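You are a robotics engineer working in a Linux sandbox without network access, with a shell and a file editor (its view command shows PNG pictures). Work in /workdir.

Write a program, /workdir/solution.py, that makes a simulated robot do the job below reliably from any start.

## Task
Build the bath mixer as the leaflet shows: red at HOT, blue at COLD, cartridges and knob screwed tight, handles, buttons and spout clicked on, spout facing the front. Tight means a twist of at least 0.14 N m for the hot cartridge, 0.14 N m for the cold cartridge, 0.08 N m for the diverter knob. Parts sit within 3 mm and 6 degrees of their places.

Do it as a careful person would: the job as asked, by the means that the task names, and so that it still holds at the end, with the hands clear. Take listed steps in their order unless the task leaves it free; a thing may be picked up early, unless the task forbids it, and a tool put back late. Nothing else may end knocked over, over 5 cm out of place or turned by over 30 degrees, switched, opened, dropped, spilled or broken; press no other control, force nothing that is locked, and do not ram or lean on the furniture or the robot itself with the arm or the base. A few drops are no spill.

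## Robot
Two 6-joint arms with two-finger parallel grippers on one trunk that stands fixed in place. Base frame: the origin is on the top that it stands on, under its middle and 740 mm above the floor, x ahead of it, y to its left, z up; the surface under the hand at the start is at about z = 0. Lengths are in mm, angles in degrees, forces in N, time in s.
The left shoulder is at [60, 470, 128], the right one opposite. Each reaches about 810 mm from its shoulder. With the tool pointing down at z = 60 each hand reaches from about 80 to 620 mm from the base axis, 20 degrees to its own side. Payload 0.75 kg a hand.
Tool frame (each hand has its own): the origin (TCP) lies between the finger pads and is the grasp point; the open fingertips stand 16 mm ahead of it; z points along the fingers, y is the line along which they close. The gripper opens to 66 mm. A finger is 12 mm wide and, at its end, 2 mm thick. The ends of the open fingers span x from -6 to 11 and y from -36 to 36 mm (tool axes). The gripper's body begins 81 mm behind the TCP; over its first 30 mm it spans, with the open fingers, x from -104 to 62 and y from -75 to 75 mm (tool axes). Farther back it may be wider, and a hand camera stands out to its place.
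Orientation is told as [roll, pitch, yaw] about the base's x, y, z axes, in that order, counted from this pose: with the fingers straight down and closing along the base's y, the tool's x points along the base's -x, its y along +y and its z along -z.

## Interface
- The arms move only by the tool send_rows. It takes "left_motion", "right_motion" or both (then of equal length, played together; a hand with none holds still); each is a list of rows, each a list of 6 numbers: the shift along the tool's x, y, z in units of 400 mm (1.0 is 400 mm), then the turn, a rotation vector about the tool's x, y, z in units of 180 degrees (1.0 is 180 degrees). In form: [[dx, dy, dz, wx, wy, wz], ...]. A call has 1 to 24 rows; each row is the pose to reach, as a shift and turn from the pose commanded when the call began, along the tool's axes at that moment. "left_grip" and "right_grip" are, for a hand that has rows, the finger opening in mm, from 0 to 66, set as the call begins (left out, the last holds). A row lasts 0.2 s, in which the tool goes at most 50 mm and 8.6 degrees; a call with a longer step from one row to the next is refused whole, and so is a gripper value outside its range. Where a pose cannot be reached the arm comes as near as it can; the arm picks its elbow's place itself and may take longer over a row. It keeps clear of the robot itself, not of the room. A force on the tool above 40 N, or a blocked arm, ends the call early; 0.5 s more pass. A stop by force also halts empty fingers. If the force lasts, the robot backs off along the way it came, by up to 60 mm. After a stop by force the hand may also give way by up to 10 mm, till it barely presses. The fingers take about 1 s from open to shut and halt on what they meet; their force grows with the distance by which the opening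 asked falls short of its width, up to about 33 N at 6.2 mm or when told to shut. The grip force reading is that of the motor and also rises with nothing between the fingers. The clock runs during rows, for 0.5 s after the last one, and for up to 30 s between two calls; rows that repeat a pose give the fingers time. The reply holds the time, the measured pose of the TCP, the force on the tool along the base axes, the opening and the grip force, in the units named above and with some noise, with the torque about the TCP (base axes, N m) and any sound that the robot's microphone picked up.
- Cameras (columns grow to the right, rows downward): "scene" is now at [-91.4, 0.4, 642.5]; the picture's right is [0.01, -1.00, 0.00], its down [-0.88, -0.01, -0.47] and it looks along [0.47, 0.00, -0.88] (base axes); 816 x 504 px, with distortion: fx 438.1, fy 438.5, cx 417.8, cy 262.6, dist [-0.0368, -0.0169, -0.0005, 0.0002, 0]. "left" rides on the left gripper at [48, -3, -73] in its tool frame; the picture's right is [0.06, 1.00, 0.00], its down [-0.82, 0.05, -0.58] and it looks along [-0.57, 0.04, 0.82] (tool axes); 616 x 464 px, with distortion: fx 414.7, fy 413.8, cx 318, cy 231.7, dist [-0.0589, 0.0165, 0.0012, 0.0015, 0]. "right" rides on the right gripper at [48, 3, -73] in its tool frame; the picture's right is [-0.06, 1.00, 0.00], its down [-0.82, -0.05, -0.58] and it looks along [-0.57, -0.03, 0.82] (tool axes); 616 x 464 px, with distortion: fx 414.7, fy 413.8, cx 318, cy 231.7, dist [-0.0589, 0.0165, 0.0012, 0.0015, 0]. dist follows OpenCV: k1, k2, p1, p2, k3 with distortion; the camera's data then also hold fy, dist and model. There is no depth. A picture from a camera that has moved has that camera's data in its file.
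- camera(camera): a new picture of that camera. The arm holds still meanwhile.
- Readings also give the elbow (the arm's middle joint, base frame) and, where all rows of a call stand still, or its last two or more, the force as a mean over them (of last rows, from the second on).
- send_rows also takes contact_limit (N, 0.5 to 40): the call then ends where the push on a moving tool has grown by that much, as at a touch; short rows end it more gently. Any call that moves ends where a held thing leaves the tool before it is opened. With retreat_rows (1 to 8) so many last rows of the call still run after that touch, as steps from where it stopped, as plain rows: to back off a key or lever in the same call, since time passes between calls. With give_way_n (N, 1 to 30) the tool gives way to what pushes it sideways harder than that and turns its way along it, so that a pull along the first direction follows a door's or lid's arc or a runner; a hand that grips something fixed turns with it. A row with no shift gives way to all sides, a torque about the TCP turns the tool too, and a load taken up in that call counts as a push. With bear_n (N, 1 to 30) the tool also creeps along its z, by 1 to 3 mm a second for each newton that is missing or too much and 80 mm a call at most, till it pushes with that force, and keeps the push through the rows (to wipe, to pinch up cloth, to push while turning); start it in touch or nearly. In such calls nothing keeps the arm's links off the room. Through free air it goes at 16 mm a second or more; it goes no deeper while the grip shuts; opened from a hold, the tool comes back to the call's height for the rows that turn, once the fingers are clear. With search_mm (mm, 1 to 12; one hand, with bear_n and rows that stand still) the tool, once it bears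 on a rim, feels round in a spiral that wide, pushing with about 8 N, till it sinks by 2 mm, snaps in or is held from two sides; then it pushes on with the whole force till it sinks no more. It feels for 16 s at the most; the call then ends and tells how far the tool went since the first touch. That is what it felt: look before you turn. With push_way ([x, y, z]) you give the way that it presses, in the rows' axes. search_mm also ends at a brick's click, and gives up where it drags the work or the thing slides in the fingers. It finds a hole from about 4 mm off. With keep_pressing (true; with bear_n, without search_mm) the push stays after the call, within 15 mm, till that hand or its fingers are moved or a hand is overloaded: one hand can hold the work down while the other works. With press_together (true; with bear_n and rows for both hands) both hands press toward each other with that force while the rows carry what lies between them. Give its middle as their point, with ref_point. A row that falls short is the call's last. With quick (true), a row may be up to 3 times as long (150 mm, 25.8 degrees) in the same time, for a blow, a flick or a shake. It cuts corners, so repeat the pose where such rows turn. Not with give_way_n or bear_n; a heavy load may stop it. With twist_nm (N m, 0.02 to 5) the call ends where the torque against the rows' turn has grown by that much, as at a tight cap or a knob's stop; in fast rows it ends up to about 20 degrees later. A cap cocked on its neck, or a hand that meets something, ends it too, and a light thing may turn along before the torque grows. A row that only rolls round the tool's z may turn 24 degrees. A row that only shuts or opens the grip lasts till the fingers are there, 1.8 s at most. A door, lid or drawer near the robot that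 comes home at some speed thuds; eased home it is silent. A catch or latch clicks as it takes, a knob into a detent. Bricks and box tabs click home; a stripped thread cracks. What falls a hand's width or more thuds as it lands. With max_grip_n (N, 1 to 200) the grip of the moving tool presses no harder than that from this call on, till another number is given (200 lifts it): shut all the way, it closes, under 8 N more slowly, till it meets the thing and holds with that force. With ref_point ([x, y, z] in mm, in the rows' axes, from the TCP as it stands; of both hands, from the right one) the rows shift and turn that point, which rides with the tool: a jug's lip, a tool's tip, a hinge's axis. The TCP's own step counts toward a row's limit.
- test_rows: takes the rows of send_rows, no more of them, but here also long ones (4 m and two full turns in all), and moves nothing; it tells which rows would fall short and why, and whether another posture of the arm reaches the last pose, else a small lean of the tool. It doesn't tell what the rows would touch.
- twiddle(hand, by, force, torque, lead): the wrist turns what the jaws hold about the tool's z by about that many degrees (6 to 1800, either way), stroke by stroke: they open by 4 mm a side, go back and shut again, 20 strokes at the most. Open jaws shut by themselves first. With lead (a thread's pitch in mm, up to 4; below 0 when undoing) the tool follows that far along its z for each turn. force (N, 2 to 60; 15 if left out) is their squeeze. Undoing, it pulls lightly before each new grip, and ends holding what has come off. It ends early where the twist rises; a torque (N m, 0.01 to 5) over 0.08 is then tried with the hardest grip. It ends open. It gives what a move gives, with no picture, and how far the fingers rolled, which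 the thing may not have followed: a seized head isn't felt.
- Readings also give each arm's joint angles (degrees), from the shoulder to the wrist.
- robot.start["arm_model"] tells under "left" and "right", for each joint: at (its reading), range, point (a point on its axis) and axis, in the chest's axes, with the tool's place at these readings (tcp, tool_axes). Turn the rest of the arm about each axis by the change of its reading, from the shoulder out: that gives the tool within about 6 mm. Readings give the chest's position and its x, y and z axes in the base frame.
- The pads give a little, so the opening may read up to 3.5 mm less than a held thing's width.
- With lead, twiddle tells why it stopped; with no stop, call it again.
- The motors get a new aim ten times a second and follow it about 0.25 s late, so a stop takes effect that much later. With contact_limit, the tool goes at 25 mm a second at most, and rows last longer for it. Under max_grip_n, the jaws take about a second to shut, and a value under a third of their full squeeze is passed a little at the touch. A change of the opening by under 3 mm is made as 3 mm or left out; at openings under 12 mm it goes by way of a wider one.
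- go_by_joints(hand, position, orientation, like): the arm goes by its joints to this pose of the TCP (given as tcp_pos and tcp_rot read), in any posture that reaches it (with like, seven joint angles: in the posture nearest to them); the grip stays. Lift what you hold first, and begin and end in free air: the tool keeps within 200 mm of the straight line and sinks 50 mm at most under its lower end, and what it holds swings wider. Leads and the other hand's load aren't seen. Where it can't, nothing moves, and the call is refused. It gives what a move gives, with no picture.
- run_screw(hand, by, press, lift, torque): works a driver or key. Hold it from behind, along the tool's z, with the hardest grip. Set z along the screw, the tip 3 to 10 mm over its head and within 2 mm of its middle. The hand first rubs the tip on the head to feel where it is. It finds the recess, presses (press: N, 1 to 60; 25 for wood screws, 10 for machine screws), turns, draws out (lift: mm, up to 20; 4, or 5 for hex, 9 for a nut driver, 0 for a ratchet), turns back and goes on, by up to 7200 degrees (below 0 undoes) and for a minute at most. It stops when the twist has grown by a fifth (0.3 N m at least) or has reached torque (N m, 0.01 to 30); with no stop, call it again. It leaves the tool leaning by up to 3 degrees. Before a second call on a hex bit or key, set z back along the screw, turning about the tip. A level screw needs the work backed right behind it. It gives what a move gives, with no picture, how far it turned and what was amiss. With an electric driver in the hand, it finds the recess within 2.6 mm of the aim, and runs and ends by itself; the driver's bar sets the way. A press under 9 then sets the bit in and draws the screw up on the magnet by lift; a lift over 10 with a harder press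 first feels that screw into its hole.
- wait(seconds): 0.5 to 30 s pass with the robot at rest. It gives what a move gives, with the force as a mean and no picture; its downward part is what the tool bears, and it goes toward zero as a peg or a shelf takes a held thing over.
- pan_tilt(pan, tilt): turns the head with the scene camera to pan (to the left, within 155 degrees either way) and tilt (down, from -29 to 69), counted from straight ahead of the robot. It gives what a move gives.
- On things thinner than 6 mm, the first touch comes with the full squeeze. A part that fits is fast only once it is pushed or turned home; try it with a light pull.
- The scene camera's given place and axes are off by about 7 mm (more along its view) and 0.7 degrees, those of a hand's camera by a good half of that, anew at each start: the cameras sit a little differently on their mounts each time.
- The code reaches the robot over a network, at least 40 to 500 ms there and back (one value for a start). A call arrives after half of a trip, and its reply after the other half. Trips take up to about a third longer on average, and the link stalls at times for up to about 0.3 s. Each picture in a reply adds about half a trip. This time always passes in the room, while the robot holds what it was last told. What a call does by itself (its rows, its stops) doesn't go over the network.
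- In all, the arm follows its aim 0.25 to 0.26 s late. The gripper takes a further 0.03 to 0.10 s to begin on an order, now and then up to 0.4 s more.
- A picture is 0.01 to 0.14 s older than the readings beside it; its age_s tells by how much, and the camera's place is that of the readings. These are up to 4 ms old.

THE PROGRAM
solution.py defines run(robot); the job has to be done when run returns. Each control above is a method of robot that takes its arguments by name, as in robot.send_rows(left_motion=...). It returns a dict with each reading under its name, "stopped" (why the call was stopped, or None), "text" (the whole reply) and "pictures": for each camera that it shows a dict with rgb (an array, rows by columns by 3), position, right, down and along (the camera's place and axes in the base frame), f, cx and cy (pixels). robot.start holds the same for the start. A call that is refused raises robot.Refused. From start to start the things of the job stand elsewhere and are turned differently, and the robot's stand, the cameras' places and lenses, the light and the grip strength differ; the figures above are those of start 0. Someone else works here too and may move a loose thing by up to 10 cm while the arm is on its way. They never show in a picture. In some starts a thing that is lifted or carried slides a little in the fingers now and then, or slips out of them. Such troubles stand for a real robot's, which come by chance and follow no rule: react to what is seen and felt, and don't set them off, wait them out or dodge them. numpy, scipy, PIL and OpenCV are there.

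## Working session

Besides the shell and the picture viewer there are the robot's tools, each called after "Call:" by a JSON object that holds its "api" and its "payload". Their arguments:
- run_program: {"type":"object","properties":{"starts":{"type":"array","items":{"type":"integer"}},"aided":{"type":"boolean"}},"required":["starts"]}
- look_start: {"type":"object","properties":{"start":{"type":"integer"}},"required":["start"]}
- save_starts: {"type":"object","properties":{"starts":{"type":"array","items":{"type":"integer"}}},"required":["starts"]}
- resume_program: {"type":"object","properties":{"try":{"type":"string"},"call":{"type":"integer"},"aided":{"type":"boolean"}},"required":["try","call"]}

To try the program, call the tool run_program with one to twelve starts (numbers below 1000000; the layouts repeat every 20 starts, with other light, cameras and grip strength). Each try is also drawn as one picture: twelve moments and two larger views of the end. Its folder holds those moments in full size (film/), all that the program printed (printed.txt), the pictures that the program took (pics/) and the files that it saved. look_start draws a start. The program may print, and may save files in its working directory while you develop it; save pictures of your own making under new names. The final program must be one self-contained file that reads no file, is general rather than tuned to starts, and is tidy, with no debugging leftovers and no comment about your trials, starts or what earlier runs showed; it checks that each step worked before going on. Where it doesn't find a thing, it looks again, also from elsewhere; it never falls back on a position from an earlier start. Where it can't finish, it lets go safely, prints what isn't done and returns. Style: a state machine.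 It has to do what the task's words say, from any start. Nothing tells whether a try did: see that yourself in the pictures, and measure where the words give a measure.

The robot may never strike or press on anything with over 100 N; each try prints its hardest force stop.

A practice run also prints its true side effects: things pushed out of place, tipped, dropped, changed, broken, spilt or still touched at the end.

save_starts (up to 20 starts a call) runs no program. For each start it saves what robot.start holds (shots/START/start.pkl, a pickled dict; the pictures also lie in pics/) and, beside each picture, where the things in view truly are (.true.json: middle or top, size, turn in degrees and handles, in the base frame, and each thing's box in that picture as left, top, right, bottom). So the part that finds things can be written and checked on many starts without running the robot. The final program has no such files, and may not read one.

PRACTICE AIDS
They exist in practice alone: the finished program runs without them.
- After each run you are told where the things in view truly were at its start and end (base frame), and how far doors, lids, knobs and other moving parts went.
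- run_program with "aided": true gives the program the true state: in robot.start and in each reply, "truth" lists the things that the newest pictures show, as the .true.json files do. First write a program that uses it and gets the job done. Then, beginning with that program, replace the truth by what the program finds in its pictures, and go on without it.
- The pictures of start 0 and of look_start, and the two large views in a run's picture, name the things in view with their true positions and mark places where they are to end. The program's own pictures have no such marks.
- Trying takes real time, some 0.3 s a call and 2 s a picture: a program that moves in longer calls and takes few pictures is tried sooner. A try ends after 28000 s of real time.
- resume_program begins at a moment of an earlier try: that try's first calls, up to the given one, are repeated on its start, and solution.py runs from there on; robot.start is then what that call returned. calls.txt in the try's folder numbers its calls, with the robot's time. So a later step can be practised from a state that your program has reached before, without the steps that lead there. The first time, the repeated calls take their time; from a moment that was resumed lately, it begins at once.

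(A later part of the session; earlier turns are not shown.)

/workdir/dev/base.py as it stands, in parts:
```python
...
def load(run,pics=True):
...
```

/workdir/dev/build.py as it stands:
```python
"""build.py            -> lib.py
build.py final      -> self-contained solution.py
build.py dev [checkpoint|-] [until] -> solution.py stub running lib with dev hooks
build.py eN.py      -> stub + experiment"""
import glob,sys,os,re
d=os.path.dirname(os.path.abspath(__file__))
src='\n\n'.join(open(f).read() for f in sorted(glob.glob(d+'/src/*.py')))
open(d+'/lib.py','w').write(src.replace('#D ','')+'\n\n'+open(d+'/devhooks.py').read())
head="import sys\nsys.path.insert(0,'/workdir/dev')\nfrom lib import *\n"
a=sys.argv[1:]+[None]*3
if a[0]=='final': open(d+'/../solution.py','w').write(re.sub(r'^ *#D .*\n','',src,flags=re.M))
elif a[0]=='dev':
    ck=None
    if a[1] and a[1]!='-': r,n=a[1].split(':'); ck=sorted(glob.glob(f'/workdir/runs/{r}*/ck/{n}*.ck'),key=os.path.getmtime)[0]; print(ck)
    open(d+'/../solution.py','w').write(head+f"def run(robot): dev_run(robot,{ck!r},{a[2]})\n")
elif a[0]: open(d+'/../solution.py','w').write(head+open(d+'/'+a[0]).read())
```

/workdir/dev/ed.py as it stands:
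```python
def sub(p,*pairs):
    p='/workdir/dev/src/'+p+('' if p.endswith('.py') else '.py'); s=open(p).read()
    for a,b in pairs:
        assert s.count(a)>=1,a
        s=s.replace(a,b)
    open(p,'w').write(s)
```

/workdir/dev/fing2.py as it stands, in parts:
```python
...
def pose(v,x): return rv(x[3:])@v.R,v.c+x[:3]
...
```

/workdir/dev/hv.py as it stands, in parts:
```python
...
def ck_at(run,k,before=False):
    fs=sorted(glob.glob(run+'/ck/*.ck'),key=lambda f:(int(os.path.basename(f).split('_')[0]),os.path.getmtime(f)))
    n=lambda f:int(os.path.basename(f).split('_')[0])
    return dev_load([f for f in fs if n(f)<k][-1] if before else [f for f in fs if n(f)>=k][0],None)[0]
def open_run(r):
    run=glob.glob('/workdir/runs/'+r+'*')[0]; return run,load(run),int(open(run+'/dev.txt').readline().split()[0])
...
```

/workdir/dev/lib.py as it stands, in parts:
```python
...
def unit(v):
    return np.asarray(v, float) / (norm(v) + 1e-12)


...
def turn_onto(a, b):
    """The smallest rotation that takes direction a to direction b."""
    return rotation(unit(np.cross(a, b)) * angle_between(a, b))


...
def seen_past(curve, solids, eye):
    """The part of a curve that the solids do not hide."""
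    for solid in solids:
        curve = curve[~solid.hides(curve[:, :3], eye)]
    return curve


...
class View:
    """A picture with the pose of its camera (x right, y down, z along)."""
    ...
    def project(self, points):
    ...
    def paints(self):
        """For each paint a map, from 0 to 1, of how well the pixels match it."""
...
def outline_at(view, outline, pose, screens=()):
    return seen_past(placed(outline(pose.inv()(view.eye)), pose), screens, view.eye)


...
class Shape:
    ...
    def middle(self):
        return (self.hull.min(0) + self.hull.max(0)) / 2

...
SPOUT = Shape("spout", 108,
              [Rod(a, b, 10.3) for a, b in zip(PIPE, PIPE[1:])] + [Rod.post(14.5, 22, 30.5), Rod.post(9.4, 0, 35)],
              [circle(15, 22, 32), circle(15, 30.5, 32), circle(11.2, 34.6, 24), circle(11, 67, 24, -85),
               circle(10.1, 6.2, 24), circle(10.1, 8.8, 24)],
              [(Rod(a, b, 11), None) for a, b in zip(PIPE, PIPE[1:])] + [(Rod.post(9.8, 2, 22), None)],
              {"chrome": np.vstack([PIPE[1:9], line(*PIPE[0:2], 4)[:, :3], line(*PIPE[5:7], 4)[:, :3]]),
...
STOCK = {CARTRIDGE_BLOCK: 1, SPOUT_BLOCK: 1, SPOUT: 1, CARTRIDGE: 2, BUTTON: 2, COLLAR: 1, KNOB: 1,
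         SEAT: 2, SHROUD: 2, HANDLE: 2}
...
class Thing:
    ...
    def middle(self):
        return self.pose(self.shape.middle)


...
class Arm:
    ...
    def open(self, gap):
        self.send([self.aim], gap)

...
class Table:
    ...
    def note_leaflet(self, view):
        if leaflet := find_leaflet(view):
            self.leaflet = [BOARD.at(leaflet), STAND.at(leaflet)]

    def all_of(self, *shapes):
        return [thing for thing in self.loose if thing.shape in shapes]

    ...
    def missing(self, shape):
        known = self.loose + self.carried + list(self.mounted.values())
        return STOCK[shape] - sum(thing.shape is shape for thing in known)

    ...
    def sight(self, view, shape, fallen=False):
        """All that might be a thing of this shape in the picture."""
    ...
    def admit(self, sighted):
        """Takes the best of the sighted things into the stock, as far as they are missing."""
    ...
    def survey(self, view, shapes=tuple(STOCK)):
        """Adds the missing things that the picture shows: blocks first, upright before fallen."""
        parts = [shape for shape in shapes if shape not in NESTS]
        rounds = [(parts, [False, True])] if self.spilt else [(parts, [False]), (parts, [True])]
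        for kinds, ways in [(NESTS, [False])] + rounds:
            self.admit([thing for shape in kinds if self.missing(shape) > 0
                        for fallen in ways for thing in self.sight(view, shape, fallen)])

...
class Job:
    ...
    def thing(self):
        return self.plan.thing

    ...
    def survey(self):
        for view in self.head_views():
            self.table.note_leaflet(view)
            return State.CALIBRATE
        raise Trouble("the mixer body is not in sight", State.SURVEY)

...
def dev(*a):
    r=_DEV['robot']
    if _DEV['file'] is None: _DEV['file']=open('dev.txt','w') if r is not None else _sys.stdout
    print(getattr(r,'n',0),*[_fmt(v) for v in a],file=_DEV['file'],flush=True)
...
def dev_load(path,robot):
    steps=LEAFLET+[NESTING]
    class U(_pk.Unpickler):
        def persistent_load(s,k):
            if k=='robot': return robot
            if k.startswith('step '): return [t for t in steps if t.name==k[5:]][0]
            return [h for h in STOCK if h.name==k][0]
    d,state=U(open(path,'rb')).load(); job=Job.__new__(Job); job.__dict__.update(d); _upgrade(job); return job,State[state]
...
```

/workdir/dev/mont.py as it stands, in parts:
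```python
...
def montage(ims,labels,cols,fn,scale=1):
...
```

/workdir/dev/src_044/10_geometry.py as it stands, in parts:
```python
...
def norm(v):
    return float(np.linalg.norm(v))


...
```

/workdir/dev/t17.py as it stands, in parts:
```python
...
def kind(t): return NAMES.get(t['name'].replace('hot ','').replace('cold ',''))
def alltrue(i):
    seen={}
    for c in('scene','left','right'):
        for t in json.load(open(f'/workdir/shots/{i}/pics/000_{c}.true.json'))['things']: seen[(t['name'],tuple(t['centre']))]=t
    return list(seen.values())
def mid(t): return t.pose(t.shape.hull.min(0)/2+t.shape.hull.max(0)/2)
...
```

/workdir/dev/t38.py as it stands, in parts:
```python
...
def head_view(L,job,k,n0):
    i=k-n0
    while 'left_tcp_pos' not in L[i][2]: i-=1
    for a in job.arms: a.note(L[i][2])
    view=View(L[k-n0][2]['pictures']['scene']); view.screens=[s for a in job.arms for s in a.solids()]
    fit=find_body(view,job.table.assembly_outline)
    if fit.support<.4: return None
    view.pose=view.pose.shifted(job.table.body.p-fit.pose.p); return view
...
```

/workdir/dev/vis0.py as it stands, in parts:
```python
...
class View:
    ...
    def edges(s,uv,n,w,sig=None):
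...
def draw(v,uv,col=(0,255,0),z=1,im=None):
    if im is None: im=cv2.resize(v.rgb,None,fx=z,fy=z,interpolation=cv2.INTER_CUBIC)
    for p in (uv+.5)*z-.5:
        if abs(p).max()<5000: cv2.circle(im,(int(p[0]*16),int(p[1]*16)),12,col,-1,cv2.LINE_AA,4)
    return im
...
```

View /workdir/pics/a.png

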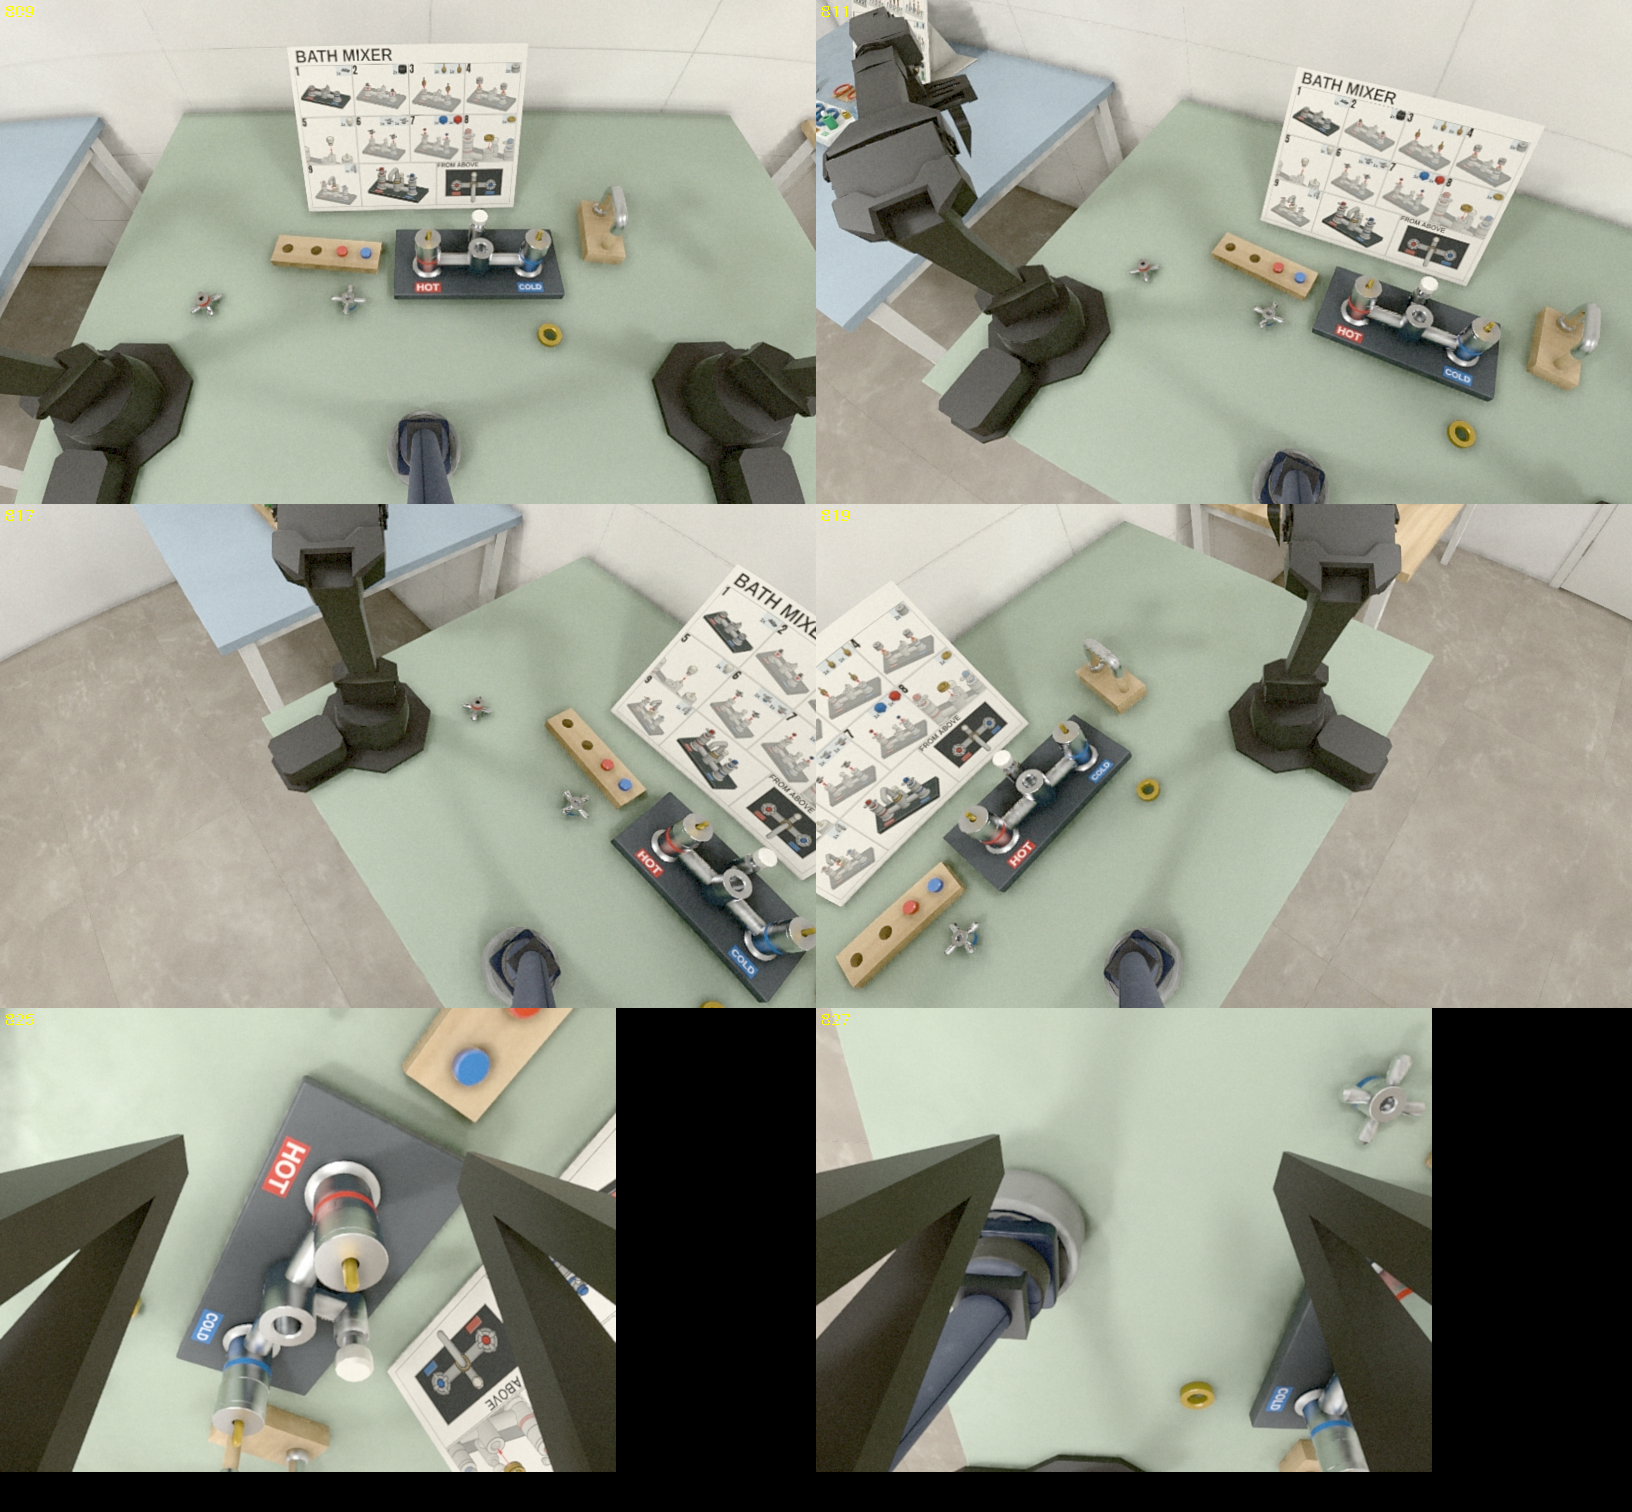

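```bash
cd /workdir/dev; export OMP_NUM_THREADS=1; cat > t60.py <<'EOF'
from t38 import *
run,L,n0=open_run(sys.argv[1]); sh=[s for s in STOCK if sys.argv[3] in s.name][-1]; ims=[]; lab=[]
for k in map(int,sys.argv[2].split(',')):
    job=ck_at(run,k+1); v=head_view(L,job,k,n0); T=job.table
    T.loose=[t for t in T.loose if not(t.shape is sh and t.fallen)]
    S=sorted(T.sight(v,sh,False)+T.sight(v,sh,True),key=lambda t:-t.score)[:5]
    print(k,*['(%.0f,%.0f,T%.0f) %.2f/%.2f r%.1f;'%(*t.middle[:2],t.pose.tilt,t.score,t.support,t.redness) for t in S])
    for t in S[:4]:
        u,w=(v.project(t.middle)*5).astype(int); im=draw(v,outline_at(v,sh.outline,t.pose),z=5); pm=cv2.resize((v.paints()['chrome']*255).astype(np.uint8),None,fx=5,fy=5)[...,None].repeat(3,2)
        ims.append(np.hstack([cv2.getRectSubPix(x,(220,220),(int(u),int(w))) for x in(im,pm)])); lab.append('%d %.2f'%(k,t.score))
montage(ims,lab,4,'/workdir/pics/a.png',1)
EOF
python3 t60.py 045_start6 809,811,817,1609 handle
```

```text
809 (224,-210,T58) 0.24/0.40 r0.0; (225,375,T0) 0.22/0.43 r0.1; (349,-172,T44) 0.20/0.49 r0.0; (538,601,T58) 0.19/0.45 r0.0; (216,5,T58) 0.19/0.64 r0.0;
811 (346,18,T44) 0.32/0.55 r-0.0; (534,609,T58) 0.22/0.46 r0.0; (307,619,T58) 0.20/0.40 r0.0; (223,374,T0) 0.18/0.44 r0.0; (255,-233,T58) 0.16/0.54 r-0.0;
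817 (346,-169,T44) 0.35/0.56 r-0.0; (262,-232,T58) 0.25/0.55 r-0.0; (282,606,T58) 0.25/0.49 r0.0; (248,5,T58) 0.20/0.36 r0.0; (514,603,T58) 0.20/0.41 r0.0;
1609 (189,-193,T58) 0.64/0.70 r0.0; (206,-163,T58) 0.57/0.60 r0.0; (-11,35,T58) 0.37/0.39 r-0.2; (189,-135,T58) 0.31/0.39 r0.0; (256,22,T58) 0.28/0.38 r-0.0;
```

View /workdir/pics/a.png

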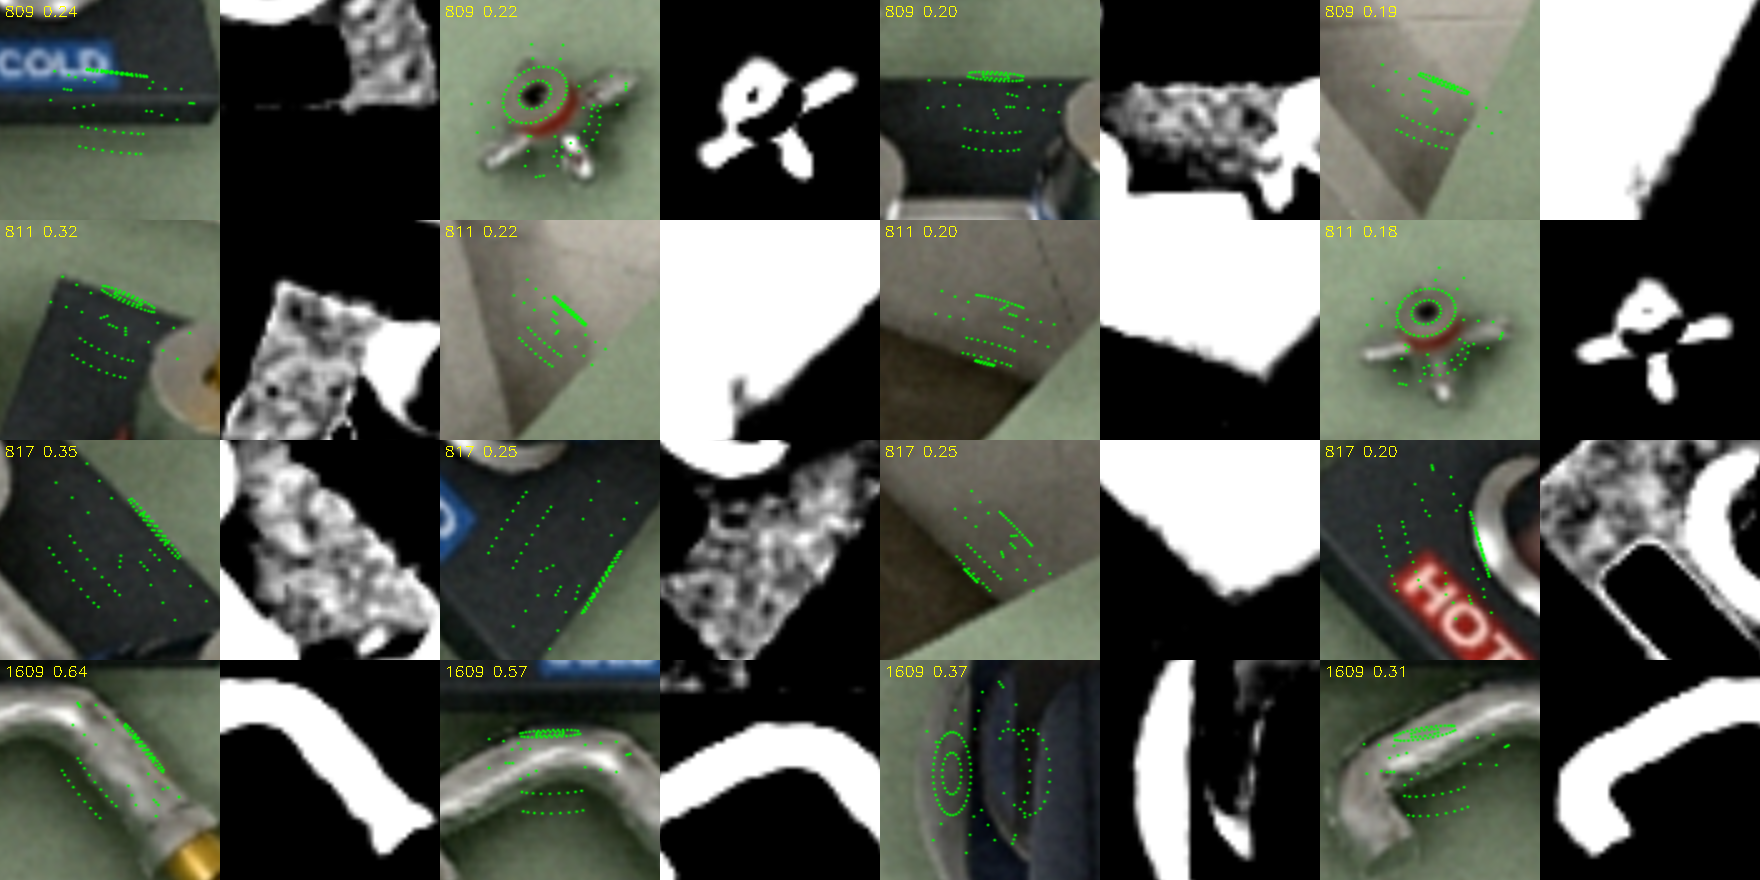

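```bash
cd /workdir/dev; export OMP_NUM_THREADS=1; cat src/10_geometry.py | sed -n 1,215p | grep -n "^def \|^class \|    def " | tr -s ' ' | cut -d: -f2 | tr '\n' ';'; echo; sed -n '/^def turn_onto/,/^$/p;/^def seen_past/,/^$/p' src/10_geometry.py; cat > t61.py <<'EOF'
"""collect head views after harness drops with truth -> drops45.pkl"""
from t38 import *
from t17 import kind
def one(r):
    run,L,n0=open_run(r); lines=open(run+'/dev.txt').read().splitlines(); out=[]
    for i,l in enumerate(lines):
        if ' DROP ' not in l: continue
        k0=int(l.split()[0]); job0=ck_at(run,k0+1,True); sh=job0.thing.shape
        ks=[]
        for m in lines[i:]:
            if ' head ' in m: ks.append(int(m.split()[0]))
            elif ks and '-- ' in m or 'mounted' in m: break
        if not ks: continue
        fs=sorted(glob.glob(run+'/ck/*_SEARCH.ck'),key=lambda f:int(os.path.basename(f).split('_')[0])); f=[f for f in fs if int(os.path.basename(f).split('_')[0])<ks[0]][-1]
        job=dev_load(f,None)[0]; T=job.table; off=T.body.p-[round((T.body.p[0]-20)/50)*50+20,round(T.body.p[1]/50)*50,0]
        views=[];true=None
        for k in ks[:3]:
            v=head_view(L,job,k,n0)
            if v is None: continue
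            views.append((k,L[k-n0][2]['pictures']['scene'],v.pose,v.screens))
            known=[t.middle for t in T.all_of(sh)]+[T.body(t.middle) for t in T.mounted.values() if t.shape is sh]
            for t in L[k-n0][2].get('truth') or []:
                if kind(t) is sh and all(norm((t['centre']+off-m)[:2])>18 for m in known): true=(np.array(t['centre'])+off,t['tilt'])
        out.append(dict(run=r,k=k0,shape=sh.name,ck=f,views=views,true=true))
    return out
if __name__=='__main__':
    res=[o for r in mp.Pool(2).map(one,['045_start%d'%s for s in(0,3,6,8,11,14)],1) for o in r]
    pickle.dump(res,open('drops45.pkl','wb')); print(len(res),sum(o['true'] is not None for o in res))
EOF
time python3 t61.py; ls ../shots | tr '\n' ' '
cat > t62.py <<'EOF'
"""finder regression on harness drops"""
from hv import *
import multiprocessing as mp
def one(o):
    sh=[s for s in STOCK if s.name==o['shape']][0]; T=dev_load(o['ck'],None)[0].table; T.spilt=True; T.wary=False; T.refuted=[]; lib.LEAST_SCORE=.1; keep=list(T.loose); out=[]; t0=time.time()
    for k,pic,pose,screens in o['views'][:int(os.environ.get('NV',1))]:
        v=View(pic); v.pose,v.screens=pose,screens; T.loose=list(keep); S=T.sight(v,sh,False)+T.sight(v,sh,True); ok=[]
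        T.missing=lambda s:1
        for t in S:
            T.loose=list(keep); T.admit([t]); ok+=T.loose[len(keep):]
        near=lambda t:o['true'] is not None and norm(v.project(t.middle)-v.project(o['true'][0]))<(22 if sh is SPOUT else 13)
        tr=max([t for t in ok if near(t)],key=lambda t:t.score,default=None); fa=max([t for t in ok if not near(t)],key=lambda t:t.score,default=None)
        out.append((tr.score if tr else 0,tr.pose.tilt if tr else -1,fa.score if fa else 0))
    return out,time.time()-t0
if __name__=='__main__':
    D=[o for o in pickle.load(open('drops45.pkl','rb')) if len(sys.argv)<2 or any(a in o['shape'] for a in sys.argv[1].split(','))]
    R=mp.Pool(2).map(one,D,1)
    for name in sorted({o['shape'] for o in D}):
        print(name,'%.0fs'%np.mean([r[1] for o,r in zip(D,R) if o['shape']==name]),*['[%s:%d T%s %s]'%(o['run'][9:],o['k'],o['true'] and o['true'][1],' '.join('%d%s/%d'%(100*a,'' if not o['true'] or abs(t-o['true'][1])<16 else '(T%d)'%t,100*f) for a,t,f in r[0])) for o,r in zip(D,R) if o['shape']==name])
EOF
time python3 t62.py
```

```text
def norm(v);def unit(v);def wrap(angle, period=360.0);def heading(v);def angle_between(a, b);def rotation(vector);def rotation_vector(matrix);def turn_onto(a, b);def orthonormal(matrix);class Pose; def __init__(self, p=(0, 0, 0), R=np.eye(3)); def upright(p, yaw=0.0); def __matmul__(self, other); def __call__(self, points); def inv(self); def shifted(self, by); def turned(self, R, about); def toward(self, other, share); def yaw(self); def tilt(self);class Rod; def __post_init__(self); def post(r, z0, z1, x=0.0, y=0.0); def at(self, pose); def skin(self, spacing=12.0); def distance(self, points); def hides(self, points, eye);class Box; def __post_init__(self); def at(self, pose); def skin(self,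 spacing=16.0); def distance(self, points); def hides(self, points, eye);def gaps(points, solids, far=40.0);def circle(r, z, count=40, x=0.0, y=0.0);def line(a, b, count=10, trim=0.08);def polygon(points, count=8, trim=0.12);def corners(count, r, z, turn=0.0);def flanks(rod, eye, count=6, end_r=None);def placed(curve, pose);def seen_past(curve, solids, eye);
def turn_onto(a, b):
    """The smallest rotation that takes direction a to direction b."""
    return rotation(unit(np.cross(a, b)) * angle_between(a, b))

def seen_past(curve, solids, eye):
    """The part of a curve that the solids do not hide."""
    for solid in solids:
        curve = curve[~solid.hides(curve[:, :3], eye)]
    return curve
74 66
0 1 10 11 12 13 14 15 16 17 18 19 2 3 4 5 6 7 8 9 button 1s [0:1207 T0 87/0] [0:1342 T42 86/0] [3:1811 TNone 0/50] [6:1439 T0 90(T46)/26] [8:1193 T42 0(T-1)/0] [8:1398 T42 78/0] [11:1203 T180 88(T0)/0] [11:1361 TNone 0/88] [14:1128 T90 0(T-1)/23] [14:1460 T90 67(T46)/14]
cartridge 2s [0:204 T97 36/17] [0:487 T0 67/15] [3:228 T0 71/12] [6:177 T97 31/13] [6:346 T97 39/14] [8:151 T97 43/12] [8:322 T97 18(T0)/16] [11:275 T97 46/14] [11:447 T0 65/12] [14:140 T0 63/15] [14:268 T97 45/15]
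collar 1s [0:1485 T51 71(T179)/0] [3:1973 TNone 0/85] [6:1502 T0 71/0] [8:1486 T0 68/0] [11:1482 T0 85/0] [14:1583 T0 88(T179)/0]
diverter knob 4s [0:791 T0 39/15] [3:853 T0 75/15] [6:656 T0 69/13] [8:667 TNone 0/50] [11:753 T90 53(T66)/56] [14:762 T0 77/28]
handle 3s [0:922 TNone 0/58] [0:1081 T180 32(T0)/37] [3:1480 TNone 0/55] [3:1539 TNone 0/64] [6:790 T180 15(T0)/25] [6:1267 T180 43/26] [8:878 T0 64/42] [8:977 T58 24/55] [11:988 T180 52/23] [11:1115 T0 62/27] [14:885 T0 60/22] [14:978 T44 0(T-1)/25]
shroud 2s [0:577 T0 0/26] [0:669 T180 51(T0)/32] [3:475 T180 48(T0)/19] [3:644 T90 0(T-1)/19] [6:529 T0 78/19] [6:594 T0 64/26] [8:491 T0 75/16] [8:544 T180 51(T0)/19] [11:543 T90 52/31] [11:682 T0 87/30] [14:426 T40 42(T0)/33]
spout 28s [0:1571 T93 48/21] [3:2032 TNone 0/37] [6:1602 T93 44/12] [8:1594 T93 38/13] [11:1541 T93 15/28] [14:1641 T0 37/0]
valve seat 1s [0:39 T180 69(T0)/19] [0:90 T90 68/28] [3:36 T0 74/33] [3:89 T90 68/33] [6:39 T0 49/26] [6:92 T180 75(T0)/21] [8:42 T180 80(T0)/23] [8:93 T0 73/15] [11:42 T0 77/26] [11:97 T90 14/20] [14:35 T0 68/32] [14:84 T0 68/27]
real	0m52.708s
user	1m31.339s
sys	0m1.642s

real	2m33.115s
user	4m56.100s
sys	0m1.015s
```

```bash
cd /workdir/dev; export OMP_NUM_THREADS=1; cp -r src src_045; cat > t63.py <<'EOF'
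"""survey regression on first SEARCH head views of logged plain runs: per-shape score stats and errors"""
from t38 import *
from t17 import kind,alltrue,mid
def collect(run):
    r=os.path.basename(run); L=pickle.load(open(sorted(glob.glob(run+'/log*.pkl'))[0],'rb')) if 0 else load(run)
    f=sorted(glob.glob(run+'/ck/*_SEARCH.ck'),key=lambda f:int(os.path.basename(f).split('_')[0]))[0]; k0=int(os.path.basename(f).split('_')[0])
    k=[int(l.split()[0]) for l in open(run+'/dev.txt') if ' head ' in l and int(l.split()[0])>k0][0]
    job=dev_load(f,None)[0]; v=head_view(L,job,k,0); return r,f,L[k][2]['pictures']['scene'],v.pose,v.screens
def one(o):
    r,f,pic,pose,screens=o; T=dev_load(f,None)[0].table; v=View(pic); v.pose,v.screens=pose,screens; T.note_leaflet(v); t0=time.time(); T.survey(v)
    TT=alltrue(int(r.split('start')[1])%20); off=T.body.p-[round((T.body.p[0]-20)/50)*50+20,round(T.body.p[1]/50)*50,0]
    return r,[(t.shape.name,t.score,min([norm((mid(t)-off-c['centre'])[:2]) for c in TT if kind(c) is t.shape] or [-1]),t.pose.tilt) for t in T.loose],[s.name for s in STOCK if T.missing(s)],time.time()-t0
if __name__=='__main__':
    if not os.path.exists('first.pkl'): pickle.dump(mp.Pool(2).map(collect,[r for p in('035','044','045') for r in sorted(glob.glob('/workdir/runs/'+p+'*')) if glob.glob(r+'/log*.pkl')],1),open('first.pkl','wb'))
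    R=mp.Pool(2).map(one,pickle.load(open('first.pkl','rb')),1); print(len(R),'%.0fs'%np.mean([r[3] for r in R]))
    for s in STOCK:
        g=[t for r in R for t in r[1] if t[0]==s.name]; print(s.name,len(g),np.percentile([t[1] for t in g],[0,10,50]),'err',np.percentile([t[2] for t in g],[50,90]).round())
    print([(r[0][-2:],r[2]) for r in R if r[2]]); print([(r[0][-2:],t[0],round(t[1],2),round(t[2]),round(t[3])) for r in R for t in r[1] if t[2]>18 or t[3]>20 and t[0]!='spout'])
EOF
python3 t63.py
cat > p6.py <<'EOF'
from ed import sub
sub('35_parts',("""        across = np.abs(edges[:, 3:] @ unit(eye - self.middle)) < 0.92
        return seen_past(np.vstack([edges[across], *curves]), self.solids, eye)
""","""        sight = turn_onto(Z, eye - self.middle)
        curve = seen_past(np.vstack([edges[np.abs(edges[:, 3:] @ sight[:, 2]) < 0.92], *curves]), self.solids, eye)
        # Points that crowd in the picture, like those of a circle that is seen edge on, count once.
        cells = np.round(curve[:, :3] @ sight[:, :2] / max(1.3, norm(eye) / 230))
        return curve[np.unique(cells @ [1, 1000], return_index=True)[1]]
"""))
EOF
PYTHONPATH=. python3 p6.py; python3 build.py; python3 t63.py
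```

```text
23 5s
cartridge block 23 [0.62 0.67 0.74] err [1. 3.]
spout block 23 [0.35 0.45 0.56] err [2. 3.]
spout 22 [0.3  0.34 0.41] err [4. 6.]
cartridge 46 [0.54 0.57 0.62] err [2. 5.]
button 46 [0.72 0.75 0.8 ] err [1. 4.]
collar 23 [0.75 0.77 0.83] err [1. 2.]
diverter knob 23 [0.66 0.67 0.75] err [2. 3.]
valve seat 46 [0.64 0.69 0.76] err [2. 4.]
shroud 46 [0.57 0.64 0.75] err [2. 4.]
handle 45 [0.32 0.46 0.59] err [2. 4.]
[('78', ['handle']), ('87', ['spout'])]
[]
23 5s
cartridge block 23 [0.62 0.66 0.74] err [1. 3.]
spout block 23 [0.36 0.47 0.59] err [1. 3.]
spout 22 [0.31 0.33 0.42] err [4. 6.]
cartridge 46 [0.51 0.57 0.63] err [2. 5.]
button 46 [0.67 0.76 0.83] err [2. 4.]
collar 23 [0.76 0.79 0.83] err [1. 2.]
diverter knob 23 [0.67 0.73 0.82] err [2. 3.]
valve seat 46 [0.62 0.66 0.73] err [1. 4.]
shroud 46 [0.58 0.63 0.76] err [2. 4.]
handle 45 [0.34 0.47 0.6 ] err [2. 4.]
[('78', ['handle']), ('87', ['spout'])]
[]
```

```bash
cd /workdir/dev; export OMP_NUM_THREADS=1; python3 t62.py
```

```text
button 1s [0:1207 T0 88/0] [0:1342 T42 82/0] [3:1811 TNone 0/42] [6:1439 T0 91(T46)/20] [8:1193 T42 0(T-1)/0] [8:1398 T42 85/0] [11:1203 T180 82(T0)/0] [11:1361 TNone 0/85] [14:1128 T90 0(T-1)/28] [14:1460 T90 73(T46)/23]
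cartridge 2s [0:204 T97 41/15] [0:487 T0 63/13] [3:228 T0 64/12] [6:177 T97 33/11] [6:346 T97 49/12] [8:151 T97 52/13] [8:322 T97 21(T0)/13] [11:275 T97 47/10] [11:447 T0 66/12] [14:140 T0 65/14] [14:268 T97 50/19]
collar 1s [0:1485 T51 60(T179)/0] [3:1973 TNone 0/85] [6:1502 T0 70/0] [8:1486 T0 66/13] [11:1482 T0 85(T179)/0] [14:1583 T0 86(T179)/0]
diverter knob 3s [0:791 T0 33/14] [3:853 T0 71/11] [6:656 T0 75/17] [8:667 TNone 0/48] [11:753 T90 65(T66)/55] [14:762 T0 78/25]
handle 3s [0:922 TNone 0/63] [0:1081 T180 56/57] [3:1480 TNone 0/62] [3:1539 TNone 0/70] [6:790 T180 19(T0)/33] [6:1267 T180 40/35] [8:878 T0 62/41] [8:977 T58 22/45] [11:988 T180 48/29] [11:1115 T0 68/25] [14:885 T0 62/20] [14:978 T44 21/19]
shroud 2s [0:577 T0 0/26] [0:669 T180 57(T0)/19] [3:475 T180 51(T0)/19] [3:644 T90 0(T-1)/19] [6:529 T0 79/20] [6:594 T0 58/18] [8:491 T0 80/16] [8:544 T180 52(T0)/23] [11:543 T90 49/20] [11:682 T0 90/26] [14:426 T40 45(T0)/19]
spout 23s [0:1571 T93 51/25] [3:2032 TNone 0/36] [6:1602 T93 45/0] [8:1594 T93 45/13] [11:1541 T93 18/12] [14:1641 T0 40/0]
valve seat 1s [0:39 T180 65(T0)/30] [0:90 T90 77/24] [3:36 T0 79/32] [3:89 T90 70/46] [6:39 T0 49(T89)/34] [6:92 T180 64(T0)/31] [8:42 T180 75(T0)/19] [8:93 T0 70/19] [11:42 T0 73/33] [11:97 T90 30/34] [14:35 T0 75/41] [14:84 T0 67/40]
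```

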